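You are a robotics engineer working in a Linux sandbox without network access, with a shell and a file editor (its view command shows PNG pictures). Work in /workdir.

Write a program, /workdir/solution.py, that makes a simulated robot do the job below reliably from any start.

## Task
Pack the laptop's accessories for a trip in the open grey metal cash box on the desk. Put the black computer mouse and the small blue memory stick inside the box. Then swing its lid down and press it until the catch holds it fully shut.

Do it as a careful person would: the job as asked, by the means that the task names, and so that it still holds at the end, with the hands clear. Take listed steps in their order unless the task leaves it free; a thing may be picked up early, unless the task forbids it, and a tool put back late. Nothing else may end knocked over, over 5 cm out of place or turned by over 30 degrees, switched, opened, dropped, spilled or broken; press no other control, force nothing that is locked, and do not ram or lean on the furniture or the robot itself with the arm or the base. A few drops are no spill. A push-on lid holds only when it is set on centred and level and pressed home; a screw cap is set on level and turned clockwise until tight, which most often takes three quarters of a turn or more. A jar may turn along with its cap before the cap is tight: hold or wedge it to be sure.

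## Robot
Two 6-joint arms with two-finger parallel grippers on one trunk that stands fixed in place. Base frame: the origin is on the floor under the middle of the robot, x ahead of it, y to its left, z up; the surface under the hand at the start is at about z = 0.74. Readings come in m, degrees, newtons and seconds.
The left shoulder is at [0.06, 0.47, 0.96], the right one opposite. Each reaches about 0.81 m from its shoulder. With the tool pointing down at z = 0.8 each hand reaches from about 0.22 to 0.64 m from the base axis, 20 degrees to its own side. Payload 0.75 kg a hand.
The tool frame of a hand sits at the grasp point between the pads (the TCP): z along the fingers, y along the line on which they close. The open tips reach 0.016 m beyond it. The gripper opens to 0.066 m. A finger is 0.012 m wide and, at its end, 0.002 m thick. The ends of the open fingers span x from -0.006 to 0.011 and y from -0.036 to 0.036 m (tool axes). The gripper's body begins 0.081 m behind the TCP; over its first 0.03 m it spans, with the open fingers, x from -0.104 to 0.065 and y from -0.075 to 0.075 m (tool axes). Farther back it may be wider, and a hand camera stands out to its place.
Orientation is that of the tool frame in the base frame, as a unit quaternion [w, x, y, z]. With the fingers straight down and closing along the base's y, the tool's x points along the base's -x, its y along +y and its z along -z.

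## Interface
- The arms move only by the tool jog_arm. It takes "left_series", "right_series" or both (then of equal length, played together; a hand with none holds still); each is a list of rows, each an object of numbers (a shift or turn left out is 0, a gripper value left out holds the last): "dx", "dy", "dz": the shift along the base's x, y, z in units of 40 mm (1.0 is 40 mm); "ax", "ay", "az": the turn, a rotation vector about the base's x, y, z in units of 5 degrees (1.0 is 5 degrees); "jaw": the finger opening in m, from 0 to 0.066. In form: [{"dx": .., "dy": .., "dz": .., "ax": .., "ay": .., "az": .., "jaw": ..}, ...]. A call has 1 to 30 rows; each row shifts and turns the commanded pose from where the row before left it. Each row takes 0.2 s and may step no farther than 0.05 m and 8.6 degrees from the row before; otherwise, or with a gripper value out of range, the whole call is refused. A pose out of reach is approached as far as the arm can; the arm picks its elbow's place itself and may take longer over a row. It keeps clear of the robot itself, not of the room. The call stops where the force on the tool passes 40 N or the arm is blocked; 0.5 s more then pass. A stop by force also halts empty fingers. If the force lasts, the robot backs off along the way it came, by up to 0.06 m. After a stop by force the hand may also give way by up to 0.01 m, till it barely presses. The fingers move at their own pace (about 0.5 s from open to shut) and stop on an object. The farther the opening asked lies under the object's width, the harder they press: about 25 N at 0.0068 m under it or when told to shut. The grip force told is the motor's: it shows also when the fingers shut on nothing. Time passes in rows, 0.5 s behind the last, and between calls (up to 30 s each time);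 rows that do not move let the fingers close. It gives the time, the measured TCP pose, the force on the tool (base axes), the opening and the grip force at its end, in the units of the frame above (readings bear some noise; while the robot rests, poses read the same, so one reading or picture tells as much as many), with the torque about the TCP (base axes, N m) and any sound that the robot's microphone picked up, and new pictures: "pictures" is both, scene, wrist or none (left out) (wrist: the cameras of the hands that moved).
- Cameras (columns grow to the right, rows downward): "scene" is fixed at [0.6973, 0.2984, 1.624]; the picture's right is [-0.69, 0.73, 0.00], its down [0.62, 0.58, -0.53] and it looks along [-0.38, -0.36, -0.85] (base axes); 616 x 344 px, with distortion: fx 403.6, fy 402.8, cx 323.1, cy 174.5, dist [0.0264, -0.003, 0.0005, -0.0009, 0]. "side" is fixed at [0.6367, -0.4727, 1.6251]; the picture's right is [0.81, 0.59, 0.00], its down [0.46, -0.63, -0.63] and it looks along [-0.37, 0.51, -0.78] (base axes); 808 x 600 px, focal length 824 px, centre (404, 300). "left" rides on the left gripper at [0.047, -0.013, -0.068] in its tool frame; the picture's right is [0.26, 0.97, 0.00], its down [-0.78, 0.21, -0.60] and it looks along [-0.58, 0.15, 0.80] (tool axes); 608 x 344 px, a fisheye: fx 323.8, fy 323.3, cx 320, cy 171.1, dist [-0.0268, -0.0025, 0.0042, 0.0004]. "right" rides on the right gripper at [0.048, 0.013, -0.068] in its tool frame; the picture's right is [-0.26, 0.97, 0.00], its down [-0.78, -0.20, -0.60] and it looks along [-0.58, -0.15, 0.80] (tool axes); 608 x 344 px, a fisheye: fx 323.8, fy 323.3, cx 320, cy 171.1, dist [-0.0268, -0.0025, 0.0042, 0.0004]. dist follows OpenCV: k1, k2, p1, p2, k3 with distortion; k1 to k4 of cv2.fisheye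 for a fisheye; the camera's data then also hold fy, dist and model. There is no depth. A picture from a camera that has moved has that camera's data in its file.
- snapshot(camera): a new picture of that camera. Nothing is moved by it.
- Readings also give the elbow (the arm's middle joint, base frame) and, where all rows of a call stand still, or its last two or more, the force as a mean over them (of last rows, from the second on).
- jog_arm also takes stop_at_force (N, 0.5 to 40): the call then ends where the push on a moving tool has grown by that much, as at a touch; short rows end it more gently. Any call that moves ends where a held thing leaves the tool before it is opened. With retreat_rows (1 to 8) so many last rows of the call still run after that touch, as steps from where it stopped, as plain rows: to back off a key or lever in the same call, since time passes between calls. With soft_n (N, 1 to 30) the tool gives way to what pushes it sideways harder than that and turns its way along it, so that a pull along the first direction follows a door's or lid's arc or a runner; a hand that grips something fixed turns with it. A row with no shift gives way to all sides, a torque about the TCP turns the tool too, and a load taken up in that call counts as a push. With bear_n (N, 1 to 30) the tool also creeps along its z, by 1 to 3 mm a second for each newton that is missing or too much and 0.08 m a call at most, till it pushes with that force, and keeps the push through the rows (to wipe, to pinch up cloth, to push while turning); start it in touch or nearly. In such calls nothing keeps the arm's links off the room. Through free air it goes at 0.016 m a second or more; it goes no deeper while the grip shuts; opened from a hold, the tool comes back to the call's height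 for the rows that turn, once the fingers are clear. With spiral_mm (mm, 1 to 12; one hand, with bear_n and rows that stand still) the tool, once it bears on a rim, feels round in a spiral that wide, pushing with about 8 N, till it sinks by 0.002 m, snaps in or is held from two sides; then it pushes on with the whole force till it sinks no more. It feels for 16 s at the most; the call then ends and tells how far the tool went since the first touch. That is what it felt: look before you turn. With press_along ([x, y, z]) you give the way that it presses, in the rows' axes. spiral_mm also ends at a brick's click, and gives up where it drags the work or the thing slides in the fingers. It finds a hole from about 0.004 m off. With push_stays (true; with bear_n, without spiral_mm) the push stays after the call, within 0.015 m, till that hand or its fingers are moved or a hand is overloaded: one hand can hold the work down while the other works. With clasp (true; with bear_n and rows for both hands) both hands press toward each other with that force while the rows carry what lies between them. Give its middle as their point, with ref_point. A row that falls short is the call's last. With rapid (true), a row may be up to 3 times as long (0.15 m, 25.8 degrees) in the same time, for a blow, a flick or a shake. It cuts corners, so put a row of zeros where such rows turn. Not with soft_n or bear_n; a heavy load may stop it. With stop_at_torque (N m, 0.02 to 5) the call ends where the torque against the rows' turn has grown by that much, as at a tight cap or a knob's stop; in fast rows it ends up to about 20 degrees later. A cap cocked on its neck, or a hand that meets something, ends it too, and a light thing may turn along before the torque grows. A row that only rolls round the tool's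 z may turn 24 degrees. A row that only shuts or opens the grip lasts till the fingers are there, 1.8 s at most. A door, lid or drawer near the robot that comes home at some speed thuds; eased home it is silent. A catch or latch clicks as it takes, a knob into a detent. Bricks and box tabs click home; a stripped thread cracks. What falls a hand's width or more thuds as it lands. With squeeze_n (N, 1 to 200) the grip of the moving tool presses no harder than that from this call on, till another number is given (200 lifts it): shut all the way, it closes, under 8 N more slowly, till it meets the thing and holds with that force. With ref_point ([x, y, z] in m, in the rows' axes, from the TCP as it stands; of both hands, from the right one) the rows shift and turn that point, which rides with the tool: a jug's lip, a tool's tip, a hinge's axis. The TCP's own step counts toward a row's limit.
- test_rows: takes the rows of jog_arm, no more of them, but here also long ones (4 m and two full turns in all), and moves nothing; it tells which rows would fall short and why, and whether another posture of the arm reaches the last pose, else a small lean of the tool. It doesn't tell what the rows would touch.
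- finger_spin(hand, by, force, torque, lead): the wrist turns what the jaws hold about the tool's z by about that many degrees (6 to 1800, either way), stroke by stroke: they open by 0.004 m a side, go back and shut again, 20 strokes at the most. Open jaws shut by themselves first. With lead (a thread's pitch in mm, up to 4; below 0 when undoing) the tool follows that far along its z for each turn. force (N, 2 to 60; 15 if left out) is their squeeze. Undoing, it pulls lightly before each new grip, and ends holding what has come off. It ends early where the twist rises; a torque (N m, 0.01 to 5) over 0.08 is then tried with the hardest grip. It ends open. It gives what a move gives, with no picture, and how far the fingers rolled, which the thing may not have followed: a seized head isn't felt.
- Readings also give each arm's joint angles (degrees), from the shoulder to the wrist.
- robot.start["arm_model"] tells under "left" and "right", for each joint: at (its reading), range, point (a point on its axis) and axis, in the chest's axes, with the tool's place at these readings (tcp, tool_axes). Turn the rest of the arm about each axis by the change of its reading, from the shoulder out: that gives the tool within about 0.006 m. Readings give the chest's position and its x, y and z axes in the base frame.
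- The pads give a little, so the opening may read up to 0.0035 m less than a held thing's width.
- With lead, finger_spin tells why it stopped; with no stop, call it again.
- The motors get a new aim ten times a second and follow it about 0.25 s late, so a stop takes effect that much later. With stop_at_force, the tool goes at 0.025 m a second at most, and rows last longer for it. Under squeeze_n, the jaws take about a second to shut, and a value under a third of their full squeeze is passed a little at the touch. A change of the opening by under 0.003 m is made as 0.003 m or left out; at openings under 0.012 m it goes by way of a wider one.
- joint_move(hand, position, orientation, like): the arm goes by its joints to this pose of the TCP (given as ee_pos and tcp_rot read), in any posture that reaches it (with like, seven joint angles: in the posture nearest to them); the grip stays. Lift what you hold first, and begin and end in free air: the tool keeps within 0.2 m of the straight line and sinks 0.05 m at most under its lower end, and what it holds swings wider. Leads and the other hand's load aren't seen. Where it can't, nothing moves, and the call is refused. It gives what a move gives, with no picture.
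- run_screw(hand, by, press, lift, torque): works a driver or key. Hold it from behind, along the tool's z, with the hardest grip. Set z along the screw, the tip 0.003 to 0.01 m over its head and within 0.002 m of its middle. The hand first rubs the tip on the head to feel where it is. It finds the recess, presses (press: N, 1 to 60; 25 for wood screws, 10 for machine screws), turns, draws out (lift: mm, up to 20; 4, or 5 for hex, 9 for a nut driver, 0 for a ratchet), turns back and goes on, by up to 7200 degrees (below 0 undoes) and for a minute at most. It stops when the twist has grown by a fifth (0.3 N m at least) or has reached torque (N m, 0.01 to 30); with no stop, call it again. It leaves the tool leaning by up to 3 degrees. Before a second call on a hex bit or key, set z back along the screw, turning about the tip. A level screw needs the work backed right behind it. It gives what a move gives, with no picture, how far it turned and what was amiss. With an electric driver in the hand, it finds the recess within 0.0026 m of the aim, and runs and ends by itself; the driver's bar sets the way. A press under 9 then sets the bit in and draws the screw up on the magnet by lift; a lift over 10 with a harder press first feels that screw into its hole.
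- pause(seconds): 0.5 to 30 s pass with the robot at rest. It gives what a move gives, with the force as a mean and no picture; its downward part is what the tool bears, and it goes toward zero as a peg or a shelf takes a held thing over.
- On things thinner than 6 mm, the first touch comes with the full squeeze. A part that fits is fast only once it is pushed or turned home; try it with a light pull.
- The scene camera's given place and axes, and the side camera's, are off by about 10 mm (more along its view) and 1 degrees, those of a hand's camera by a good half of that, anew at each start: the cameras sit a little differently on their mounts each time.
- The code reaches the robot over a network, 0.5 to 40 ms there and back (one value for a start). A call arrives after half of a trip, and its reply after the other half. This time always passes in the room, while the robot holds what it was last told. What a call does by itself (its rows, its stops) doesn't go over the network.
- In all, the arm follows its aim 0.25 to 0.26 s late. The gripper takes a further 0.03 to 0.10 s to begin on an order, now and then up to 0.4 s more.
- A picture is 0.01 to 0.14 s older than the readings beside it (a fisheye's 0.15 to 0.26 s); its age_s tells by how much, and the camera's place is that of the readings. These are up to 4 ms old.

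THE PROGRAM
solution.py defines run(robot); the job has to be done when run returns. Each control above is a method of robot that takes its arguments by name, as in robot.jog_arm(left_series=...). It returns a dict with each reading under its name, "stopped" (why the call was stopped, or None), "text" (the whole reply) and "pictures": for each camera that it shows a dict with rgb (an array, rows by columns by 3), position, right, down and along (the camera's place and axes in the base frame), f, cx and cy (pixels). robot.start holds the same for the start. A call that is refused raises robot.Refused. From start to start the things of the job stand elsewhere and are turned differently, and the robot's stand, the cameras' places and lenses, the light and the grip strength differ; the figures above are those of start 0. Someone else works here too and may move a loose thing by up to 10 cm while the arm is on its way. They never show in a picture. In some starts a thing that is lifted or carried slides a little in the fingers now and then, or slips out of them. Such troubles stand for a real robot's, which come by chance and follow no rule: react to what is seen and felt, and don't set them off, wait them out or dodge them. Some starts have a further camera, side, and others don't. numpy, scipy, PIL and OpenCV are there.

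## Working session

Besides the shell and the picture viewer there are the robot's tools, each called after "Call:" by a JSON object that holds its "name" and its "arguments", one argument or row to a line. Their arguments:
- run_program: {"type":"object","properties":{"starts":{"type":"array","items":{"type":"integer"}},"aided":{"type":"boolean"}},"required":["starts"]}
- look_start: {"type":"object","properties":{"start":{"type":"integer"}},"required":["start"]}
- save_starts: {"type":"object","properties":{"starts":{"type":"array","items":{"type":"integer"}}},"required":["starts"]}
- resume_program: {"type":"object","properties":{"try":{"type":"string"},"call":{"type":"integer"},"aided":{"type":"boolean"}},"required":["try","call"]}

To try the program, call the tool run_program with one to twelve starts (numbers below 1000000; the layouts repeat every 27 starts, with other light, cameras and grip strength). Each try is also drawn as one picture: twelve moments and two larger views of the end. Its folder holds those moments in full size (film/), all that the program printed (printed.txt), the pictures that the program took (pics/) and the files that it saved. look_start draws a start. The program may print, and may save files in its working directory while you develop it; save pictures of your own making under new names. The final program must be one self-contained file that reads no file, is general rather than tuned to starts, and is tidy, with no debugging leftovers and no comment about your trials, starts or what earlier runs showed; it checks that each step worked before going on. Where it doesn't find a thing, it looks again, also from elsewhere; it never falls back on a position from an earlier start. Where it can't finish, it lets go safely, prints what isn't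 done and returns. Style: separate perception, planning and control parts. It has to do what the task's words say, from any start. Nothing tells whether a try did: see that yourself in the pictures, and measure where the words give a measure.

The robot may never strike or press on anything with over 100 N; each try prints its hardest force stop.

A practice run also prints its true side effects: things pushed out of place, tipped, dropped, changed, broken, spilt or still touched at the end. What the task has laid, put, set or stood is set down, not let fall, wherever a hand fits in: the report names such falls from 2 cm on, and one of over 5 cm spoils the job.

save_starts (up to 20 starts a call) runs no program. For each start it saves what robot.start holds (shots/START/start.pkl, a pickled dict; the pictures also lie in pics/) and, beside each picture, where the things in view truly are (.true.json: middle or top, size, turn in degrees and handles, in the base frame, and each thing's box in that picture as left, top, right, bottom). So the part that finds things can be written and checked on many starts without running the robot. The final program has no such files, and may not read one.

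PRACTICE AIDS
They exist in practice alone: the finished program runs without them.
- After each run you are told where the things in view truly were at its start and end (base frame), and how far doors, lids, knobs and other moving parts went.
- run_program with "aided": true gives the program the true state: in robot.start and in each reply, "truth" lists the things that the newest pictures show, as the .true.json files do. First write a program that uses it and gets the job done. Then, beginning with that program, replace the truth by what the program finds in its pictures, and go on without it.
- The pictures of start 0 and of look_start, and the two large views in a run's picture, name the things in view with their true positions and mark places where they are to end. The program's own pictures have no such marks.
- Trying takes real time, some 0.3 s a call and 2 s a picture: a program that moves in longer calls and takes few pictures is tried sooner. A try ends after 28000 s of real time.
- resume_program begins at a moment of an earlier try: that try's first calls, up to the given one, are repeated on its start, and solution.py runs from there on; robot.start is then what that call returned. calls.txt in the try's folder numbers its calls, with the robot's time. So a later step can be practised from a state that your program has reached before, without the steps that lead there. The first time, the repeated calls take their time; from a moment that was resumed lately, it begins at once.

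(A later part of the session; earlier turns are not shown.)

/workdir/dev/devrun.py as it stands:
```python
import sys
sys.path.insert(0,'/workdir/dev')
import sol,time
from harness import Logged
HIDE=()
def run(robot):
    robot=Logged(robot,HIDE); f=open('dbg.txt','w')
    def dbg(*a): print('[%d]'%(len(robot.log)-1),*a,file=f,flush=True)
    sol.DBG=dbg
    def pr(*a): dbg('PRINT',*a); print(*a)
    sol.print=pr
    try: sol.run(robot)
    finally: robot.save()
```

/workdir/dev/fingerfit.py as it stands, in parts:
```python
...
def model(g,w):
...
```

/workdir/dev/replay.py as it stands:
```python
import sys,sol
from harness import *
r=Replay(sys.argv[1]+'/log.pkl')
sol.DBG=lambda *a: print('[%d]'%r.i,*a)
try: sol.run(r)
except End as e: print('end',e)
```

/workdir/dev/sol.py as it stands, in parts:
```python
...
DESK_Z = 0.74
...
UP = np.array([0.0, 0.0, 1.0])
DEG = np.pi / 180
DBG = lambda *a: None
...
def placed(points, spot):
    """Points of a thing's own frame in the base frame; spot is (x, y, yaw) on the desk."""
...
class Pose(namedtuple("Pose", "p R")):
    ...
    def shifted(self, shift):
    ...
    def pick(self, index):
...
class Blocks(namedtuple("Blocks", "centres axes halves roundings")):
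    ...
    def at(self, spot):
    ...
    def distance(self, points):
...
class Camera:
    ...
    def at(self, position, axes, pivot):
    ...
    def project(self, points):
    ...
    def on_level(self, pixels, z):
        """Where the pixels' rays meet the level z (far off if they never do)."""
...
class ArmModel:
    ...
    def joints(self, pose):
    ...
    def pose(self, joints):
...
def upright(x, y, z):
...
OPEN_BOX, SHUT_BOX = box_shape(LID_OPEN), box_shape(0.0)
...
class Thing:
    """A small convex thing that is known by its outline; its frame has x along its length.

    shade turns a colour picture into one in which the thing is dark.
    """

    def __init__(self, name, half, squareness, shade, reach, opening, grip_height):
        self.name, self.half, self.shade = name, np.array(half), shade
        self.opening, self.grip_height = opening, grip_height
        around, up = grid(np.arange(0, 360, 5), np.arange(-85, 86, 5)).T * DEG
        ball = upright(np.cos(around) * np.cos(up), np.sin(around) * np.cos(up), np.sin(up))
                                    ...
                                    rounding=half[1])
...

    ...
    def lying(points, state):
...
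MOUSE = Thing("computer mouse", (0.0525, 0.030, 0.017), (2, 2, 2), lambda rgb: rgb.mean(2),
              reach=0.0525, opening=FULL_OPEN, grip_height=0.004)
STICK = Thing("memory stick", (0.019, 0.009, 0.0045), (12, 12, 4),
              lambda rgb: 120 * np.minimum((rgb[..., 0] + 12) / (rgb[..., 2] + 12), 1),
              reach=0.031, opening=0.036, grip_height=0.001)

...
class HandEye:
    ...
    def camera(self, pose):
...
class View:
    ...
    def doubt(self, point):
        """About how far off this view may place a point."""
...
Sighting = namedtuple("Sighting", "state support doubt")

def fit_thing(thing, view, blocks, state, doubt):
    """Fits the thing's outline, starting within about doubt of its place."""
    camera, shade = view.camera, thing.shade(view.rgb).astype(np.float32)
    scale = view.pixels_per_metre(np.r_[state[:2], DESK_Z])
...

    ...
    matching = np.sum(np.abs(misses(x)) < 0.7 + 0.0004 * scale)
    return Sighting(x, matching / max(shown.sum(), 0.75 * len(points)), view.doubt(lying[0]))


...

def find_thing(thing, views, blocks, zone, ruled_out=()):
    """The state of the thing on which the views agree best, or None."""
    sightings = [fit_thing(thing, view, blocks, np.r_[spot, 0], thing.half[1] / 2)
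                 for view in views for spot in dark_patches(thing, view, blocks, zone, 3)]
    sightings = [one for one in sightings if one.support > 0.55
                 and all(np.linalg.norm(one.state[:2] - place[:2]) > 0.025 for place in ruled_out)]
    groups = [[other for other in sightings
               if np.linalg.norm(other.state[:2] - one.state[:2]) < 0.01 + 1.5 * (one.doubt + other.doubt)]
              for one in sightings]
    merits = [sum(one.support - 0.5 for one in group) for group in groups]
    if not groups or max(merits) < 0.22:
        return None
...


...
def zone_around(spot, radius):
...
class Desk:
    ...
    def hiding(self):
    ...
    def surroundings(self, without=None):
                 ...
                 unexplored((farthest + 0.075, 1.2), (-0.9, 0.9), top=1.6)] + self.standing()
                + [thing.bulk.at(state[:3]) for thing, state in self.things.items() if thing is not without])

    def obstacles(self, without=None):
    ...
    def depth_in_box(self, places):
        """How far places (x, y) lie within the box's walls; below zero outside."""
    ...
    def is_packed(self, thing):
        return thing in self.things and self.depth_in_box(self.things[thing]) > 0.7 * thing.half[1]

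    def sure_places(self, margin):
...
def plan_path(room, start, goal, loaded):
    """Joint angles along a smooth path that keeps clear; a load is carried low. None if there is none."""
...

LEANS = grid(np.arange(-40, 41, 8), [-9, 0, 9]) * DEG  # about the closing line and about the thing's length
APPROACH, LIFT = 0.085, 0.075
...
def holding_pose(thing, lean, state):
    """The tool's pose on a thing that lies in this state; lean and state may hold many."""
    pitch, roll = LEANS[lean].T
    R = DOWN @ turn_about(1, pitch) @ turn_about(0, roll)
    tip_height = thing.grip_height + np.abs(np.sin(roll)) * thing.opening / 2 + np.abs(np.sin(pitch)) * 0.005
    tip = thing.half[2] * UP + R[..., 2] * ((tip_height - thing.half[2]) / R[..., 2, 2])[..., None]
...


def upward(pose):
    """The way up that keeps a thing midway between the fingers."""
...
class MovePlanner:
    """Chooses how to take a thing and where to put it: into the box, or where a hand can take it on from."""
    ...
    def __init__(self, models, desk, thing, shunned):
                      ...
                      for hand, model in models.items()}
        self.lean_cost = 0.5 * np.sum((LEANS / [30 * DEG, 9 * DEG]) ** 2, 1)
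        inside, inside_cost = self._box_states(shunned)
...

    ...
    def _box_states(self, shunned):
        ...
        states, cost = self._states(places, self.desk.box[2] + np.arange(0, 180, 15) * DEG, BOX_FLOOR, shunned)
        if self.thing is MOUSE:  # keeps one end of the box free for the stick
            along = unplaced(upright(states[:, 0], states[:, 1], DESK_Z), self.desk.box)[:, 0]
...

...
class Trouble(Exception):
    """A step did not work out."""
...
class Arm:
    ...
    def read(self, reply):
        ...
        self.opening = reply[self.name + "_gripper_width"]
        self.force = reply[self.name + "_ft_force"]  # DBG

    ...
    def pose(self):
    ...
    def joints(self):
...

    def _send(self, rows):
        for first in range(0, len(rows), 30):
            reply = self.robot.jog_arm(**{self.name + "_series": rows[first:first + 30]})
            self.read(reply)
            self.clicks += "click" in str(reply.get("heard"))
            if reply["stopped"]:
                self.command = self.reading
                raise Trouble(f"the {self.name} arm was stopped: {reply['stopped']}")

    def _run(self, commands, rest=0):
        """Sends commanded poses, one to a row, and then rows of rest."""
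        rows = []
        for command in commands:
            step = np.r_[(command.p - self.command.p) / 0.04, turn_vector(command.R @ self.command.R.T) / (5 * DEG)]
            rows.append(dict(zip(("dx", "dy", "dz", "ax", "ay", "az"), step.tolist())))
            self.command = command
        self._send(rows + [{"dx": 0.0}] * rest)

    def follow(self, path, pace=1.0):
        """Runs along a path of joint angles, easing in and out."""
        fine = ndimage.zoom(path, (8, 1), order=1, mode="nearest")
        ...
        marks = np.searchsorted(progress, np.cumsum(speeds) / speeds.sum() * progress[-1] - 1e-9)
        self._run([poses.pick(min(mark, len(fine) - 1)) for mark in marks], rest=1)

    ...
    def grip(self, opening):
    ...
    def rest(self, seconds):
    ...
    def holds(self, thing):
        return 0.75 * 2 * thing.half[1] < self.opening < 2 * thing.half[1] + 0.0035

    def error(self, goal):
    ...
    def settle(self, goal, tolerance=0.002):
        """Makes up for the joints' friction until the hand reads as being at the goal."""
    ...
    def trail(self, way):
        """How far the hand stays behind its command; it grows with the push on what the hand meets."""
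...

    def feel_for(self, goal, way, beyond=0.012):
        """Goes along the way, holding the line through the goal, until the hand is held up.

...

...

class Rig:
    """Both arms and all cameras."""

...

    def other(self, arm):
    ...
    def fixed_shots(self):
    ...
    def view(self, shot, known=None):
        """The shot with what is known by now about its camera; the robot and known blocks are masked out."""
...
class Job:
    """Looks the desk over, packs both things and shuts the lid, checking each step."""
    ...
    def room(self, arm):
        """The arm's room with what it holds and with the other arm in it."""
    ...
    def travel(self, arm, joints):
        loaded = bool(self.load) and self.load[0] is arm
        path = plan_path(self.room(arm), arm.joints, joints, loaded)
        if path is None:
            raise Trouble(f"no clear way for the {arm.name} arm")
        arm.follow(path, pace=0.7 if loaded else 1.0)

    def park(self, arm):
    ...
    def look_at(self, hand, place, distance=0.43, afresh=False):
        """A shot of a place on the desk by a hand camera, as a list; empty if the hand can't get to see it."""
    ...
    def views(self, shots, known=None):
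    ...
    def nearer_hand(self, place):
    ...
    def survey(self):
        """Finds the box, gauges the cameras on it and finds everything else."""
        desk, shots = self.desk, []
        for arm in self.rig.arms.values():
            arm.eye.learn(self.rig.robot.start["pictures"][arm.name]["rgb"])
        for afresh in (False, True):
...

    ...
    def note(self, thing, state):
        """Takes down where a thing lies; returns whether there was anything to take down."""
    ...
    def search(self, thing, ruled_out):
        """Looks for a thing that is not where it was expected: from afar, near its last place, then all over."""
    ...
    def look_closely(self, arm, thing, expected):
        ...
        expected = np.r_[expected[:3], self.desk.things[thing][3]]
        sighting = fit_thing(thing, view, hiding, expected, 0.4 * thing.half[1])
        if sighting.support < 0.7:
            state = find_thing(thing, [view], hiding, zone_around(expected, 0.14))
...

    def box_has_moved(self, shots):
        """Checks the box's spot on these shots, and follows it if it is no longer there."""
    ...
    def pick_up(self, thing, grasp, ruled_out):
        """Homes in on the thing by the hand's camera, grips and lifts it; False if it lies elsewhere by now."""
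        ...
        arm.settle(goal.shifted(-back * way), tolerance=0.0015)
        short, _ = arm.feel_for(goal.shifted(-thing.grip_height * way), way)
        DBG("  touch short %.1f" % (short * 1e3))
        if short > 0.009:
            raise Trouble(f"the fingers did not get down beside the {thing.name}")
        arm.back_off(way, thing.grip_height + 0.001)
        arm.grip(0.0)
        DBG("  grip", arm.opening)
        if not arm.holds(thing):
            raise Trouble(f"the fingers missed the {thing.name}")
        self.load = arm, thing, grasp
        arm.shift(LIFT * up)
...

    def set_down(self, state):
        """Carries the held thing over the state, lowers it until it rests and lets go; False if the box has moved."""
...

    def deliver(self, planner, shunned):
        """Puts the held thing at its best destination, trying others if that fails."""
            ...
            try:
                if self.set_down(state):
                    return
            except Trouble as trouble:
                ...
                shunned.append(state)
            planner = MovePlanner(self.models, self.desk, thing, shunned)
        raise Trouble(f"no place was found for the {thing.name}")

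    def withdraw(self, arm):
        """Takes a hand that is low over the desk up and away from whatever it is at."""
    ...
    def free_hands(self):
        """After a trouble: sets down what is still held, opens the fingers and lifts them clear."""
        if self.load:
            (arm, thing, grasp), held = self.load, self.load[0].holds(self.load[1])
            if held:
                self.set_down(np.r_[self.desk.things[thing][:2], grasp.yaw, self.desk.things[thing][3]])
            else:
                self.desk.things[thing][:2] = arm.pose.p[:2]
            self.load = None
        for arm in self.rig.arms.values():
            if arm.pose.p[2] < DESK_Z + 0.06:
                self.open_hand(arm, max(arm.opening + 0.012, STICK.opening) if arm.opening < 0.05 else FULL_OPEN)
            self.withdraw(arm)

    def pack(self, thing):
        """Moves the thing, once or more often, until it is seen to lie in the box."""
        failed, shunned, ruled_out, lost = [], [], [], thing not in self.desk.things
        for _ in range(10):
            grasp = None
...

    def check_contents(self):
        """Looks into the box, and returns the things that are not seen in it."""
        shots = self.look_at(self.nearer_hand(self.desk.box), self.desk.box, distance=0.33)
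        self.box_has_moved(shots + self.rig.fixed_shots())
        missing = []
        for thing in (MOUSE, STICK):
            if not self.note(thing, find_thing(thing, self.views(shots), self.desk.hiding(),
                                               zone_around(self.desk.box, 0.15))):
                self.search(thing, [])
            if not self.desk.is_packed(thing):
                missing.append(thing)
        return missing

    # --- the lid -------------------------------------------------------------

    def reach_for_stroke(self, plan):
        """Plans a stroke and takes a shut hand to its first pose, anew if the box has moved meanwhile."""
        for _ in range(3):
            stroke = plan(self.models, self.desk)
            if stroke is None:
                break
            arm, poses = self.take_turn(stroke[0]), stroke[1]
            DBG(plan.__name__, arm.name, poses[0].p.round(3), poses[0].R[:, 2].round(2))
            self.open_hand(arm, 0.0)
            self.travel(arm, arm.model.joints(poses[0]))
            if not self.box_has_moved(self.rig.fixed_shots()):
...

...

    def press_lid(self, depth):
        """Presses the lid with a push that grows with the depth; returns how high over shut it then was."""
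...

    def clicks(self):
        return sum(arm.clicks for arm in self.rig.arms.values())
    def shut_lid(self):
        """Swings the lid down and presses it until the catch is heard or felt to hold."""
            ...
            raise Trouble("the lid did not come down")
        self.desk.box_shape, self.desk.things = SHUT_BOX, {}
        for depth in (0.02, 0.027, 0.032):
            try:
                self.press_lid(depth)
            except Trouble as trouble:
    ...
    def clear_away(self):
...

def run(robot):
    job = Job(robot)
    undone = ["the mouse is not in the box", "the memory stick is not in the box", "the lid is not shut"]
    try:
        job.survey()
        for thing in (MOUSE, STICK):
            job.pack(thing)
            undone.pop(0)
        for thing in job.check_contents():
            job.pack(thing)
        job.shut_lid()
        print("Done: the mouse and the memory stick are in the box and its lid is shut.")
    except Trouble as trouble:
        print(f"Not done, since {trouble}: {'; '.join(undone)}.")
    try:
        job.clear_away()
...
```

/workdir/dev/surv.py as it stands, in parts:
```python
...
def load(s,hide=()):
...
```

```bash
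cd /workdir/dev && python - <<'EOF'
import re
def sub(f,a,b,n=1):
    p='parts/'+f; s=open(p).read(); assert s.count(a)>=1,(f,a); 
    if n==1: assert s.count(a)==1,(f,a,s.count(a))
    open(p,'w').write(s.replace(a,b))

# models
sub('15_models.py','''    shade turns a colour picture into one in which the thing is dark.
    """

    def __init__(self, name, half, squareness, shade, reach, opening, grip_height):
        self.name, self.half, self.shade = name, np.array(half), shade
        self.opening, self.grip_height = opening, grip_height
''','''    shade turns a colour picture into one in which the thing is dark. The fingers
    go round it at the given opening, and hold it well if they stop at firm_grip or wider.
    """

    def __init__(self, name, half, squareness, shade, reach, opening, firm_grip):
        self.name, self.half, self.shade = name, np.array(half), shade
        self.opening, self.firm_grip = opening, firm_grip
''')
sub('15_models.py','grip_height=0.004','firm_grip=0.056')
sub('15_models.py','grip_height=0.001','firm_grip=0.007')

# things
sub('24_things.py','''def fit_thing(thing, view, blocks, state, doubt):
    """Fits the thing's outline, starting within about doubt of its place."""
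''','''def fit_thing(thing, view, blocks, state, doubt, least_shown=0.75):
    """Fits the thing's outline, starting within about doubt of its place.

    Its distance is left free in the fit, and then follows from the level on which it lies.
    """
''')
sub('24_things.py','''    return Sighting(x, matching / max(shown.sum(), 0.75 * len(points)), view.doubt(lying[0]))
''','''    middle = camera.project(upright(x[0], x[1], DESK_Z + x[3] + thing.half[2]))
    middle = camera.on_level(middle, DESK_Z + state[3] + thing.half[2])
    return Sighting(np.r_[middle[:2], x[2], state[3]], matching / max(shown.sum(), least_shown * len(points)),
                    view.doubt(middle))
''')
sub('24_things.py','''def find_thing(thing, views, blocks, zone, ruled_out=()):
    """The state of the thing on which the views agree best, or None."""
''','''def find_thing(thing, views, blocks, zone, doubted=()):
    """The state of the thing on which the views agree best, or None; doubted places need more proof."""
''')
sub('24_things.py','''    sightings = [one for one in sightings if one.support > 0.55
                 and all(np.linalg.norm(one.state[:2] - place[:2]) > 0.025 for place in ruled_out)]
''','''    sightings = [one for one in sightings if one.support > 0.55]
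''')
sub('24_things.py','''    merits = [sum(one.support - 0.5 for one in group) for group in groups]
''','''    merits = [sum(other.support - 0.5 for other in group)
              - 0.6 * sum(np.linalg.norm(one.state[:2] - place[:2]) < 0.025 for place in doubted)
              for one, group in zip(sightings, groups)]
''')

# desk
sub('30_desk.py','''        return thing in self.things and self.depth_in_box(self.things[thing]) > 0.7 * thing.half[1]
''','''        """Whether the thing lies within the box's walls along its whole length."""
        if thing not in self.things:
            return False
        centres = placed(thing.spheres[:, :3], self.things[thing][:3])
        return self.depth_in_box(centres).min() > 0.75 * thing.half[1] - 0.008

    def unpacked(self):
        return [thing for thing in (MOUSE, STICK) if not self.is_packed(thing)]
''')
sub('30_desk.py','''                + [thing.bulk.at(state[:3]) for thing, state in self.things.items() if thing is not without])''',
'''                + [thing.bulk.at(state[:3]) for thing, state in self.things.items()
                   if thing is not without and self.box_shape is OPEN_BOX])''')

# plan
sub('40_plan.py','[-9, 0, 9]) * DEG  # about the closing line and about the thing\'s length','np.linspace(-9, 9, 5)) * DEG  # about the closing line and the thing\'s length')
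sub('40_plan.py','tip_height = thing.grip_height + np.abs','tip_height = np.abs')
sub('40_plan.py','''    """The tool's pose on a thing that lies in this state; lean and state may hold many."""''','''    """The tool's pose, fingertips on the ground, on a thing in this state; lean and state may hold many."""''')
sub('40_plan.py','0.5 * np.sum((LEANS / [30 * DEG, 9 * DEG]) ** 2, 1)','0.5 * np.sum((LEANS / [30 * DEG, 5 * DEG]) ** 2, 1)')
sub('40_plan.py','if self.thing is MOUSE:  # keeps one end of the box free for the stick','if len(self.desk.unpacked()) > 1:  # keeps one end of the box free for the other thing')
EOF
cat > parts/50a.tmp <<'EOF'
EOF
rm parts/50a.tmp
python - <<'EOF'
p='/workdir/dev/parts/50_control.py'; s=open(p).read()
def sub(a,b):
    global s
    assert s.count(a)==1,a; s=s.replace(a,b)
sub('''        self.force = reply[self.name + "_ft_force"]  # DBG''','''        self.force = np.array(reply[self.name + "_ft_force"])''')
a=s.index('    def _send(self, rows):'); b=s.index('    def _run(self')
s=s[:a]+'''    def _send(self, rows):
        """Plays the rows; False if they ended early at the limit of the arm's reach."""
        for first in range(0, len(rows), 30):
            try:
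                reply = self.robot.jog_arm(**{self.name + "_series": rows[first:first + 30]})
            except self.robot.Refused as refusal:
                self.command = self.reading
                raise Trouble(f"a move of the {self.name} arm was refused ({refusal})") from refusal
            self.read(reply)
            self.clicks += "click" in str(reply.get("heard"))
            if reply["stopped"] or "out of reach" in reply["text"]:
                self.command = self.reading
                if reply["stopped"]:
                    raise Trouble(f"the {self.name} arm {reply['stopped'].split(';')[0]}")
                DBG("  OUT OF REACH", reply["text"].split("\\n")[0])
                return False
        return True

'''+s[b:]
sub('''        self._send(rows + [{"dx": 0.0}] * rest)''','''        return self._send(rows + [{"dx": 0.0}] * rest)''')
sub('''"""Runs along a path of joint angles, easing in and out."""''','''"""Runs along a path of joint angles, easing in and out; returns whether it got to the end."""''')
sub('''        self._run([poses.pick(min''','''        return self._run([poses.pick(min''')
sub('''        return 0.75 * 2 * thing.half[1] < self.opening < 2 * thing.half[1] + 0.0035''','''        return 0.7 * thing.firm_grip < self.opening < 2 * thing.half[1] + 0.0035''')
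a=s.index('    def feel_for(self'); b=s.index('class Rig:')
s=s[:a]+'''    def feel_for(self, goal, way, beyond=0.014):
        """Goes down along the way, holding the line through the goal, until the hand is held up.

        That shows in a trail and an upward force beyond those of a free move.
        Returns how far before the goal it was.
        """
        free_trail, free_forces = 0.01, [8.0]
        for _ in range(45):
            shift, swing = self.error(goal)
            left = shift @ way
            if left < -beyond:
                break
            step, before = np.clip(left - 0.008, 0.003, 0.009), self.reading.p
            self.shift(step * way + 0.7 * (shift - left * way), 0.5 * swing)
            if (self.reading.p - before) @ way > 0.75 * step:
                free_trail, free_forces = self.trail(way), free_forces[-2:] + [self.force[2]]
            DBG("   feel left %.1f step %.1f moved %.1f trail %.1f side %s F %s" % (left * 1e3, step * 1e3, (self.reading.p - before) @ way * 1e3, self.trail(way) * 1e3, ((self.error(goal)[0] - (self.error(goal)[0] @ way) * way) * 1e3).round(1), self.force.tolist()))
            lag, push = self.trail(way) - free_trail, self.force[2] - np.median(free_forces)
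            if lag > 0.012 or push > 12 or (lag > 0.005 and push > 3.5):
                break
        return self.error(goal)[0] @ way

    def press_down(self, force):
        """Presses on what the hand touches until it reads that force, or nearly as much as the robot allows."""
        for _ in range(20):
            if self.force[2] > force or np.linalg.norm(self.force) > 31:
                break
            self.shift(-0.002 * UP)
        self.rest(0.6)

    def back_off(self, way, distance=0.0):
        """Takes the push off, and goes back against the way by the distance."""
        self.shift(-(max(self.trail(way), 0) + distance) * way)


'''+s[b:]
open(p,'w').write(s)

p='/workdir/dev/parts/60_job.py'; s=open(p).read()
sub('''        path = plan_path(self.room(arm), arm.joints, joints, loaded)
        if path is None:
            raise Trouble(f"no clear way for the {arm.name} arm")
        arm.follow(path, pace=0.7 if loaded else 1.0)
''','''        for _ in range(3):
            path = plan_path(self.room(arm), arm.joints, joints, loaded)
            if path is not None and arm.follow(path, pace=0.7 if loaded else 1.0):
                return
            self.withdraw(arm)
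        raise Trouble(f"there is no clear way for the {arm.name} arm")
''')
s=s.replace('ruled_out','doubted')
sub('''        sighting = fit_thing(thing, view, hiding, expected, 0.4 * thing.half[1])
''','''        sighting = fit_thing(thing, view, hiding, expected, 0.4 * thing.half[1], least_shown=0.55)
''')
sub('''        short, _ = arm.feel_for(goal.shifted(-thing.grip_height * way), way)
        DBG("  touch short %.1f" % (short * 1e3))
        if short > 0.009:
            raise Trouble(f"the fingers did not get down beside the {thing.name}")
        arm.back_off(way, thing.grip_height + 0.001)
        arm.grip(0.0)
        DBG("  grip", arm.opening)
        if not arm.holds(thing):
            raise Trouble(f"the fingers missed the {thing.name}")
''','''        short = arm.feel_for(goal, way)
        DBG("  touch short %.1f" % (short * 1e3))
        arm.back_off(way)
        if short > 0.011:
            raise Trouble(f"the fingers did not get down beside the {thing.name}")
        arm.grip(0.0)
        DBG("  grip", arm.opening, (arm.error(goal)[0] @ goal.R * 1e3).round(1))
        if not arm.holds(thing) or arm.opening < thing.firm_grip - leniency:
            raise Trouble(f"the fingers got no firm grip on the {thing.name}")
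''')
sub('def pick_up(self, thing, grasp, doubted):','def pick_up(self, thing, grasp, doubted, leniency):')
sub('if self.pick_up(thing, grasp, doubted):','if self.pick_up(thing, grasp, doubted, leniency=0.0015 * len(failed)):')
a=s.index('    def set_down(self'); b=s.index('    def deliver(self')
s=s[:a]+'''    def carry_over(self, state):
        """Takes the held thing to above the state; returns the pose in which it will rest there."""
        arm, thing, grasp = self.load
        goal = holding_pose(thing, grasp.lean, state)
        self.travel(arm, arm.model.joints(goal.shifted(LIFT * upward(goal))))
        return goal

    def lower(self, goal):
        """Lowers the held thing until it rests; returns how far above the goal that is."""
        arm, up = self.load[0], upward(goal)
        arm.settle(goal.shifted(LIFT * up), tolerance=0.003)
        short = arm.feel_for(goal, -up)
        DBG("  rests short %.1f" % (short * 1e3), arm.opening)
        arm.back_off(-up)
        return short

    def let_go(self, state):
        arm, thing, _ = self.load
        arm.grip(min(thing.opening, 2 * thing.half[1] + 0.012))
        self.load = None
        self.note(thing, state)
        arm.shift(LIFT * upward(arm.pose))

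'''+s[b:]
a=s.index('            try:\n                if self.set_down(state):'); b=s.index('            planner = MovePlanner(self.models, self.desk, thing, shunned)\n        raise')
s=s[:a]+'''            goal = self.carry_over(state)
            if not self.box_has_moved(self.rig.fixed_shots()):
                short = self.lower(goal)
                if short < 0.02:
                    return self.let_go(state)
                print(f"Trying another place: the {thing.name} met something on its way down.")
                arm.shift((LIFT - short) * upward(goal))
                shunned.append(state)
'''+s[b:]
a=s.index('        if self.load:\n            (arm, thing, grasp), held'); b=s.index('        for arm in self.rig.arms.values():\n            if arm.pose.p[2] < DESK_Z + 0.06')
s=s[:a]+'''        if self.load:
            arm, thing, grasp = self.load
            origin = np.r_[self.desk.things[thing][:2], grasp.yaw, self.desk.things[thing][3]]
            if arm.holds(thing):
                self.lower(self.carry_over(origin))
                self.let_go(origin)
            else:
                self.load = None
                self.desk.things[thing][:2] = arm.pose.p[:2]
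'''+s[b:]
sub('''    def pack(self, thing):
        """Moves the thing, once or more often, until it is seen to lie in the box."""
        failed, shunned, doubted, lost = [], [], [], thing not in self.desk.things
''','''    def pack(self, thing):
        """Moves the thing, once or more often, until it is seen to lie in the box."""
        failed, shunned, doubted, lost = [], [], [], thing not in self.desk.things
''')
a=s.index('    def check_contents(self'); b=s.index('    # --- the lid')
s=s[:a]+'''    def check_contents(self):
        """Looks into the box, and takes down where both things lie."""
        shots = self.look_at(self.nearer_hand(self.desk.box), self.desk.box, distance=0.33)
        self.box_has_moved(shots + self.rig.fixed_shots())
        for thing in (MOUSE, STICK):
            state = find_thing(thing, self.views(shots), self.desk.hiding(), zone_around(self.desk.box, 0.15))
            DBG("  contents", thing.name, None if state is None else state.round(3))
            if not self.note(thing, state):
                self.search(thing, [])

    def fill_box(self):
        """Packs both things; one that can't be had at first is tried again after the other."""
        for _ in range(3):
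            for thing in self.desk.unpacked():
                try:
                    self.pack(thing)
                except Trouble as trouble:
                    print(f"Left for later: {trouble}.")
                    self.free_hands()
            self.check_contents()
            if not self.desk.unpacked():
                return
        raise Trouble("packing failed again and again")

'''+s[b:]
a=s.index('    def press_lid(self'); b=s.index('    def clicks(self')
s=s[:a]+'''    def press_lid(self, force):
        arm, (_, top, _) = self.reach_for_stroke(plan_press)
        arm.feel_for(top, -UP)
        arm.press_down(force)
        DBG("  pressed", arm.clicks, round((arm.pose.p[2] - top.p[2]) * 1e3, 1), arm.force)
        arm.back_off(-UP, 0.06)

'''+s[b:]
sub('self.desk.box_shape, self.desk.things = SHUT_BOX, {}','self.desk.box_shape = SHUT_BOX')
sub('for depth in (0.02, 0.027, 0.032):','for force in (20, 26, 30):')
sub('self.press_lid(depth)','self.press_lid(force)')
a=s.index('def run(robot):')
s=s[:a]+'''def run(robot):
    job = Job(robot)
    try:
        job.survey()
        job.fill_box()
        job.shut_lid()
        print("Done: the mouse and the memory stick are in the box and its lid is shut.")
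    except Trouble as trouble:
        undone = [f"the {thing.name} is not in the box" for thing in job.desk.unpacked()] + ["the lid is not latched"]
        print(f"Not done, since {trouble}: {'; '.join(undone)}.")
    try:
        job.clear_away()
    except Trouble as trouble:
        print(f"The hands could not be taken clear: {trouble}.")
'''
open(p,'w').write(s)
EOF
python build.py && python -m pyflakes sol.py 2>/dev/null; python -c "import sol" && cp devrun.py ../solution.py && python replay.py ../runs/009_start55 | grep -v "feel\|back" | cut -c1-150 | head -12
```

```text
[19] survey [ 0.452 -0.046  3.526] {'laptop': array([0.578, 0.416, 4.721]), 'mug': array([ 0.831,  0.192, -0.001]), 'phone stand': array([0.8  , 0.033
[19] computer mouse [0.533 0.162 1.297 0.   ] left [24.  0.] 74
end diverged at 23
```

Call:
{"name": "run_program", "arguments": {
  "starts": [59,91,103,56,60,61]
}}

```text
start 59: the program ran to its end; ended at 301 s after 203 calls; force stops 0; side effects: none; picture: runs/011_start59/film.png
truly, at the start (base frame, m): computer mouse middle [0.525, 0.114, 0.757], turned -78.0 degrees; cash box top [0.361, -0.122, 0.744], turned -55.0 degrees; memory stick middle [0.248, 0.178, 0.744], turned 128.0 degrees; cash box lid middle [0.468, -0.047, 0.874], turned to 105.0 degrees (shut 0.0, open 105.0); cash box middle [0.361, -0.122, 0.766], turned -55.0 degrees; laptop enter key middle [0.457, 0.242, 0.757], slid to -0.0 (shut 0.0, open 0.001); laptop period key middle [0.434, 0.288, 0.757], slid to -0.0 (shut 0.0, open 0.001); laptop semicolon key middle [0.457, 0.277, 0.757], slid to -0.0 (shut 0.0, open 0.001); laptop comma key middle [0.434, 0.311, 0.757], slid to -0.0 (shut 0.0, open 0.001); laptop delete key middle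 [0.502, 0.238, 0.757], slid to -0.0 (shut 0.0, open 0.001); laptop l key middle [0.457, 0.299, 0.757], slid to -0.0 (shut 0.0, open 0.001); laptop p key middle [0.479, 0.277, 0.757], slid to -0.0 (shut 0.0, open 0.001); laptop m key middle [0.434, 0.333, 0.757], slid to -0.0 (shut 0.0, open 0.001); laptop power button middle [0.532, 0.22, 0.757], slid to -0.0 (shut 0.0, open 0.001); laptop o key middle [0.479, 0.299, 0.757], slid to -0.0 (shut 0.0, open 0.001); laptop k key middle [0.457, 0.322, 0.757], slid to -0.0 (shut 0.0, open 0.001)
truly, at the end (base frame, m): computer mouse middle [0.337, -0.083, 0.761], turned -82.0 degrees; memory stick middle [0.398, -0.173, 0.748], turned 160.0 degrees; cash box lid middle [0.359, -0.123, 0.816], turned to -0.0 degrees (shut 0.0, open 105.0); document envelope middle [0.544, 0.771, 0.962], turned -89.0 degrees; stuffed envelope middle [0.555, 0.776, 0.967], turned -93.0 degrees; agenda middle [0.552, 0.767, 0.947], turned -89.0 degrees; magazine middle [0.554, 0.772, 0.955], turned -89.0 degrees; report middle [0.553, 0.773, 0.937], turned -88.0 degrees; document envelope middle [0.541, 0.774, 0.895], turned -91.0 degrees; stuffed envelope middle [0.544, 0.785, 0.901], turned -87.0 degrees; laptop shift key middle [0.434, 0.495, 0.757], slid to -0.0 (shut 0.0, open 0.001); time book middle [0.553, 0.773, 0.875], turned -88.0 degrees; report middle [0.554, 0.784, 0.885], turned -88.0 degrees; tied cable hank middle [0.486, -0.726, 0.778], turned -29.0 degrees; laptop z key middle [0.434, 0.468, 0.757], slid to -0.0 (shut 0.0, open 0.001); tied cable hank middle [0.42, -0.835, 0.763], turned -30.0 degrees
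truly, parts that move: cash box lid turns from 0 (shut) to 105 (open) degrees: 105 at the start, -0 to 105 on the way, -0 at the end; laptop enter key slides from 0 (shut) to 1 (open) mm: -0 at the start, -0 to -0 on the way, -0 at the end; laptop period key slides from 0 (shut) to 1 (open) mm: -0 at the start, -0 to -0 on the way, -0 at the end; laptop semicolon key slides from 0 (shut) to 1 (open) mm: -0 at the start, -0 to -0 on the way, -0 at the end; laptop comma key slides from 0 (shut) to 1 (open) mm: -0 at the start, -0 to -0 on the way, -0 at the end; laptop delete key slides from 0 (shut) to 1 (open) mm: -0 at the start, -0 to -0 on the way, -0 at the end; laptop l key slides from 0 (shut) to 1 (open) mm: -0 at the start, -0 to -0 on the way, -0 at the end; laptop p key slides from 0 (shut) to 1 (open) mm: -0 at the start, -0 to -0 on the way, -0 at the end
Done: the mouse and the memory stick are in the box and its lid is shut.

start 91: the program ran to its end; ended at 298 s after 197 calls; force stops 0; side effects: none; picture: runs/011_start91/film.png
truly, at the start (base frame, m): computer mouse middle [0.426, 0.046, 0.757], turned 153.0 degrees; cash box top [0.371, -0.166, 0.744], turned -40.0 degrees; memory stick middle [0.321, 0.054, 0.744], turned -39.0 degrees; cash box lid middle [0.455, -0.066, 0.874], turned to 105.0 degrees (shut 0.0, open 105.0); laptop enter key middle [0.407, 0.192, 0.757], slid to -0.0 (shut 0.0, open 0.001); cash box middle [0.371, -0.166, 0.766], turned -40.0 degrees; laptop delete key middle [0.452, 0.188, 0.757], slid to -0.0 (shut 0.0, open 0.001); laptop period key middle [0.384, 0.238, 0.757], slid to -0.0 (shut 0.0, open 0.001); laptop semicolon key middle [0.407, 0.227, 0.757], slid to -0.0 (shut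 0.0, open 0.001); laptop power button middle [0.482, 0.17, 0.757], slid to -0.0 (shut 0.0, open 0.001); laptop p key middle [0.429, 0.227, 0.757], slid to -0.0 (shut 0.0, open 0.001); laptop l key middle [0.407, 0.249, 0.757], slid to -0.0 (shut 0.0, open 0.001); laptop comma key middle [0.384, 0.261, 0.757], slid to -0.0 (shut 0.0, open 0.001); laptop zero key middle [0.452, 0.227, 0.757], slid to -0.0 (shut 0.0, open 0.001); laptop o key middle [0.429, 0.249, 0.757], slid to -0.0 (shut 0.0, open 0.001); ballpoint pen middle [0.611, 0.079, 0.818], turned 15.0 degrees
truly, at the end (base frame, m): computer mouse middle [0.332, -0.136, 0.761], turned -29.0 degrees; cash box top [0.371, -0.166, 0.744], turned -40.0 degrees; memory stick middle [0.41, -0.208, 0.748], turned -68.0 degrees; cash box lid middle [0.37, -0.168, 0.816], turned to -0.0 degrees (shut 0.0, open 105.0); document envelope middle [0.494, 0.721, 0.962], turned -89.0 degrees; stuffed envelope middle [0.505, 0.726, 0.967], turned -93.0 degrees; magazine middle [0.504, 0.722, 0.955], turned -89.0 degrees; agenda middle [0.502, 0.717, 0.947], turned -89.0 degrees; report middle [0.503, 0.723, 0.937], turned -88.0 degrees; document envelope middle [0.491, 0.724, 0.895], turned -91.0 degrees; stuffed envelope middle [0.494, 0.735, 0.901], turned -87.0 degrees; report middle [0.504, 0.734, 0.885], turned -88.0 degrees; time book middle [0.503, 0.723, 0.875], turned -88.0 degrees; stuffed envelope middle [0.496, 0.728, 0.843], turned -91.0 degrees; magazine middle [0.503, 0.715, 0.837], turned -88.0 degrees; diary middle [0.495, 0.725, 0.828], turned -90.0 degrees
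truly, parts that move: cash box lid turns from 0 (shut) to 105 (open) degrees: 105 at the start, -0 to 105 on the way, -0 at the end; laptop enter key slides from 0 (shut) to 1 (open) mm: -0 at the start, -0 to -0 on the way, -0 at the end; laptop delete key slides from 0 (shut) to 1 (open) mm: -0 at the start, -0 to -0 on the way, -0 at the end; laptop period key slides from 0 (shut) to 1 (open) mm: -0 at the start, -0 to -0 on the way, -0 at the end; laptop semicolon key slides from 0 (shut) to 1 (open) mm: -0 at the start, -0 to -0 on the way, -0 at the end; laptop power button slides from 0 (shut) to 1 (open) mm: -0 at the start, -0 to -0 on the way, -0 at the end; laptop p key slides from 0 (shut) to 1 (open) mm: -0 at the start, -0 to -0 on the way, -0 at the end; laptop l key slides from 0 (shut) to 1 (open) mm: -0 at the start, -0 to -0 on the way, -0 at the end
Done: the mouse and the memory stick are in the box and its lid is shut.

start 103: the program ran to its end; ended at 362 s after 240 calls; force stops 2, the hardest at 40 N; side effects: none; picture: runs/011_start103/film.png
truly, at the start (base frame, m): computer mouse middle [0.559, 0.126, 0.757], turned 158.0 degrees; cash box top [0.321, -0.072, 0.744], turned 4.0 degrees; memory stick middle [0.403, 0.128, 0.744], turned 113.0 degrees; cash box lid middle [0.312, 0.057, 0.874], turned to 105.0 degrees (shut 0.0, open 105.0); cash box middle [0.321, -0.072, 0.766], turned 4.0 degrees; laptop enter key middle [0.457, 0.242, 0.757], slid to -0.0 (shut 0.0, open 0.001); laptop period key middle [0.434, 0.288, 0.757], slid to -0.0 (shut 0.0, open 0.001); laptop semicolon key middle [0.457, 0.277, 0.757], slid to -0.0 (shut 0.0, open 0.001); laptop comma key middle [0.434, 0.311, 0.757],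 slid to -0.0 (shut 0.0, open 0.001); laptop delete key middle [0.502, 0.238, 0.757], slid to -0.0 (shut 0.0, open 0.001); laptop l key middle [0.457, 0.299, 0.757], slid to -0.0 (shut 0.0, open 0.001); laptop p key middle [0.479, 0.277, 0.757], slid to -0.0 (shut 0.0, open 0.001); laptop m key middle [0.434, 0.333, 0.757], slid to -0.0 (shut 0.0, open 0.001); laptop power button middle [0.532, 0.22, 0.757], slid to -0.0 (shut 0.0, open 0.001); laptop o key middle [0.479, 0.299, 0.757], slid to -0.0 (shut 0.0, open 0.001); laptop k key middle [0.457, 0.322, 0.757], slid to -0.0 (shut 0.0, open 0.001)
truly, at the end (base frame, m): computer mouse middle [0.328, -0.062, 0.761], turned 61.0 degrees; cash box top [0.321, -0.072, 0.744], turned 4.0 degrees; memory stick middle [0.276, -0.053, 0.748], turned -118.0 degrees; cash box lid middle [0.321, -0.075, 0.816], turned to -0.0 degrees (shut 0.0, open 105.0); document envelope middle [0.544, 0.771, 0.962], turned -89.0 degrees; stuffed envelope middle [0.555, 0.776, 0.967], turned -93.0 degrees; agenda middle [0.552, 0.767, 0.947], turned -89.0 degrees; magazine middle [0.554, 0.772, 0.955], turned -89.0 degrees; report middle [0.553, 0.773, 0.937], turned -88.0 degrees; document envelope middle [0.541, 0.774, 0.895], turned -91.0 degrees; stuffed envelope middle [0.544, 0.785, 0.901], turned -87.0 degrees; tied cable hank middle [0.486, -0.726, 0.778], turned -29.0 degrees; tied cable hank middle [0.42, -0.835, 0.763], turned -30.0 degrees; laptop shift key middle [0.434, 0.495, 0.757], slid to -0.0 (shut 0.0, open 0.001); report middle [0.554, 0.784, 0.885], turned -88.0 degrees; time book middle [0.553, 0.773, 0.875], turned -88.0 degrees
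truly, parts that move: cash box lid turns from 0 (shut) to 105 (open) degrees: 105 at the start, -0 to 105 on the way, -0 at the end; laptop enter key slides from 0 (shut) to 1 (open) mm: -0 at the start, -0 to -0 on the way, -0 at the end; laptop period key slides from 0 (shut) to 1 (open) mm: -0 at the start, -0 to -0 on the way, -0 at the end; laptop semicolon key slides from 0 (shut) to 1 (open) mm: -0 at the start, -0 to -0 on the way, -0 at the end; laptop comma key slides from 0 (shut) to 1 (open) mm: -0 at the start, -0 to -0 on the way, -0 at the end; laptop delete key slides from 0 (shut) to 1 (open) mm: -0 at the start, -0 to -0 on the way, -0 at the end; laptop l key slides from 0 (shut) to 1 (open) mm: -0 at the start, -0 to -0 on the way, -0 at the end; laptop p key slides from 0 (shut) to 1 (open) mm: -0 at the start, -0 to -0 on the way, -0 at the end
Trying again: the left arm stopped in row 8 (left hand): the force on the tool passed its limit at 40 N (the readings are from after the stop).
Trying again: the left arm stopped in row 7 (left hand): the held thing left the tool.
Left for later: the left arm stopped in row 4 (left hand): the force on the tool passed its limit at 40 N (the readings are from after the stop).
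Done: the mouse and the memory stick are in the box and its lid is shut.

start 56: the program ran to its end; ended at 303 s after 219 calls; force stops 0; side effects: none; picture: runs/011_start56/film.png
truly, at the start (base frame, m): computer mouse middle [0.591, 0.126, 0.757], turned -157.0 degrees; cash box top [0.479, -0.075, 0.744], turned 165.0 degrees; memory stick middle [0.312, 0.218, 0.744], turned -105.0 degrees; cash box lid middle [0.445, -0.201, 0.874], turned to 105.0 degrees (shut 0.0, open 105.0); cash box middle [0.479, -0.075, 0.766], turned 165.0 degrees
truly, at the end (base frame, m): computer mouse middle [0.429, -0.074, 0.761], turned 156.0 degrees; memory stick middle [0.538, -0.071, 0.748], turned -177.0 degrees; cash box lid middle [0.48, -0.073, 0.816], turned to -0.0 degrees (shut 0.0, open 105.0)
truly, parts that move: cash box lid turns from 0 (shut) to 105 (open) degrees: 105 at the start, -0 to 105 on the way, -0 at the end; laptop enter key slides from 0 (shut) to 1 (open) mm: -0 at the start, -0 to -0 on the way, -0 at the end; laptop period key slides from 0 (shut) to 1 (open) mm: -0 at the start, -0 to -0 on the way, -0 at the end; laptop delete key slides from 0 (shut) to 1 (open) mm: -0 at the start, -0 to -0 on the way, -0 at the end; laptop semicolon key slides from 0 (shut) to 1 (open) mm: -0 at the start, -0 to -0 on the way, -0 at the end; laptop power button slides from 0 (shut) to 1 (open) mm: -0 at the start, -0 to -0 on the way, -0 at the end; laptop p key slides from 0 (shut) to 1 (open) mm: -0 at the start, -0 to -0 on the way, -0 at the end; laptop l key slides from 0 (shut) to 1 (open) mm: -0 at the start, -0 to -0 on the way, -0 at the end
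Done: the mouse and the memory stick are in the box and its lid is shut.

start 60: the program ran to its end; ended at 334 s after 220 calls; force stops 0; side effects: none; picture: runs/011_start60/film.png
truly, at the start (base frame, m): computer mouse middle [0.528, 0.09, 0.757], turned 177.0 degrees; cash box top [0.375, -0.127, 0.744], turned 122.0 degrees; memory stick middle [0.283, 0.113, 0.744], turned -93.0 degrees; cash box lid middle [0.265, -0.196, 0.874], turned to 105.0 degrees (shut 0.0, open 105.0); cash box middle [0.375, -0.127, 0.766], turned 122.0 degrees; laptop enter key middle [0.507, 0.192, 0.757], slid to -0.0 (shut 0.0, open 0.001); laptop period key middle [0.484, 0.238, 0.757], slid to -0.0 (shut 0.0, open 0.001); laptop semicolon key middle [0.507, 0.227, 0.757], slid to -0.0 (shut 0.0, open 0.001); laptop comma key middle [0.484, 0.261, 0.757], slid to -0.0 (shut 0.0, open 0.001); laptop l key middle [0.507, 0.249, 0.757], slid to -0.0 (shut 0.0, open 0.001); laptop m key middle [0.484, 0.283, 0.757], slid to -0.0 (shut 0.0, open 0.001); laptop p key middle [0.529, 0.227, 0.757], slid to -0.0 (shut 0.0, open 0.001); laptop delete key middle [0.552, 0.188, 0.757], slid to -0.0 (shut 0.0, open 0.001); laptop k key middle [0.507, 0.272, 0.757], slid to -0.0 (shut 0.0, open 0.001); laptop o key middle [0.529, 0.249, 0.757], slid to -0.0 (shut 0.0, open 0.001); laptop n key middle [0.484, 0.306, 0.757], slid to -0.0 (shut 0.0, open 0.001)
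truly, at the end (base frame, m): computer mouse middle [0.347, -0.098, 0.761], turned 92.0 degrees; cash box top [0.375, -0.127, 0.744], turned 122.0 degrees; memory stick middle [0.431, -0.166, 0.748], turned 166.0 degrees; cash box lid middle [0.377, -0.126, 0.816], turned to -0.0 degrees (shut 0.0, open 105.0); document envelope middle [0.594, 0.721, 0.962], turned -89.0 degrees; stuffed envelope middle [0.605, 0.726, 0.967], turned -93.0 degrees; magazine middle [0.604, 0.722, 0.955], turned -89.0 degrees; agenda middle [0.602, 0.717, 0.947], turned -89.0 degrees; report middle [0.603, 0.723, 0.937], turned -88.0 degrees
truly, parts that move: cash box lid turns from 0 (shut) to 105 (open) degrees: 105 at the start, -0 to 105 on the way, -0 at the end; laptop enter key slides from 0 (shut) to 1 (open) mm: -0 at the start, -0 to -0 on the way, -0 at the end; laptop period key slides from 0 (shut) to 1 (open) mm: -0 at the start, -0 to -0 on the way, -0 at the end; laptop semicolon key slides from 0 (shut) to 1 (open) mm: -0 at the start, -0 to -0 on the way, -0 at the end; laptop comma key slides from 0 (shut) to 1 (open) mm: -0 at the start, -0 to -0 on the way, -0 at the end; laptop l key slides from 0 (shut) to 1 (open) mm: -0 at the start, -0 to -0 on the way, -0 at the end; laptop m key slides from 0 (shut) to 1 (open) mm: -0 at the start, -0 to -0 on the way, -0 at the end; laptop p key slides from 0 (shut) to 1 (open) mm: -0 at the start, -0 to -0 on the way, -0 at the end
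Trying again: the left arm stopped in row 15 (left hand): the held thing left the tool.
Trying another place: the computer mouse met something on its way down.
Done: the mouse and the memory stick are in the box and its lid is shut.

start 61: the program ran to its end; ended at 396 s after 291 calls; force stops 0; side effects: none; picture: runs/011_start61/film.png
truly, at the start (base frame, m): computer mouse middle [0.57, 0.154, 0.757], turned 130.0 degrees; cash box top [0.429, -0.119, 0.744], turned -179.0 degrees; memory stick middle [0.312, 0.138, 0.744], turned 13.0 degrees; cash box lid middle [0.431, -0.249, 0.874], turned to 105.0 degrees (shut 0.0, open 105.0); document envelope middle [0.594, 0.821, 0.962], turned -89.0 degrees; stuffed envelope middle [0.605, 0.826, 0.967], turned -93.0 degrees; magazine middle [0.604, 0.822, 0.955], turned -89.0 degrees; report middle [0.603, 0.823, 0.937], turned -88.0 degrees; document envelope middle [0.591, 0.824, 0.895], turned -91.0 degrees; time book middle [0.603, 0.823, 0.875], turned -88.0 degrees; cash box middle [0.429, -0.119, 0.766], turned -179.0 degrees; laptop shift key middle [0.484, 0.545, 0.757], slid to -0.0 (shut 0.0, open 0.001); magazine middle [0.603, 0.815, 0.837], turned -88.0 degrees; diary middle [0.595, 0.825, 0.828], turned -90.0 degrees; laptop z key middle [0.484, 0.518, 0.757], slid to -0.0 (shut 0.0, open 0.001); laptop a key middle [0.507, 0.529, 0.757], slid to -0.0 (shut 0.0, open 0.001)
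truly, at the end (base frame, m): computer mouse middle [0.383, -0.124, 0.761], turned -45.0 degrees; memory stick middle [0.463, -0.087, 0.748], turned -106.0 degrees; cash box lid middle [0.429, -0.117, 0.816], turned to -0.0 degrees (shut 0.0, open 105.0); tied cable hank middle [0.47, -0.785, 0.763], turned -30.0 degrees; laptop shift key middle [0.484, 0.545, 0.757], slid to -0.0 (shut 0.0, open 0.001)
truly, parts that move: cash box lid turns from 0 (shut) to 105 (open) degrees: 105 at the start, -0 to 105 on the way, -0 at the end; laptop shift key slides from 0 (shut) to 1 (open) mm: -0 at the start, -0 to -0 on the way, -0 at the end; laptop z key slides from 0 (shut) to 1 (open) mm: -0 at the start, -0 to -0 on the way, -0 at the end; laptop a key slides from 0 (shut) to 1 (open) mm: -0 at the start, -0 to -0 on the way, -0 at the end; laptop x key slides from 0 (shut) to 1 (open) mm: -0 at the start, -0 to -0 on the way, -0 at the end; laptop enter key slides from 0 (shut) to 1 (open) mm: -0 at the start, -0 to -0 on the way, -0 at the end; laptop delete key slides from 0 (shut) to 1 (open) mm: -0 at the start, -0 to -0 on the way, -0 at the end; laptop power button slides from 0 (shut) to 1 (open) mm: -0 at the start, -0 to -0 on the way, -0 at the end
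Trying another place: the computer mouse met something on its way down.
Trying another place: the memory stick met something on its way down.
Done: the mouse and the memory stick are in the box and its lid is shut.
```

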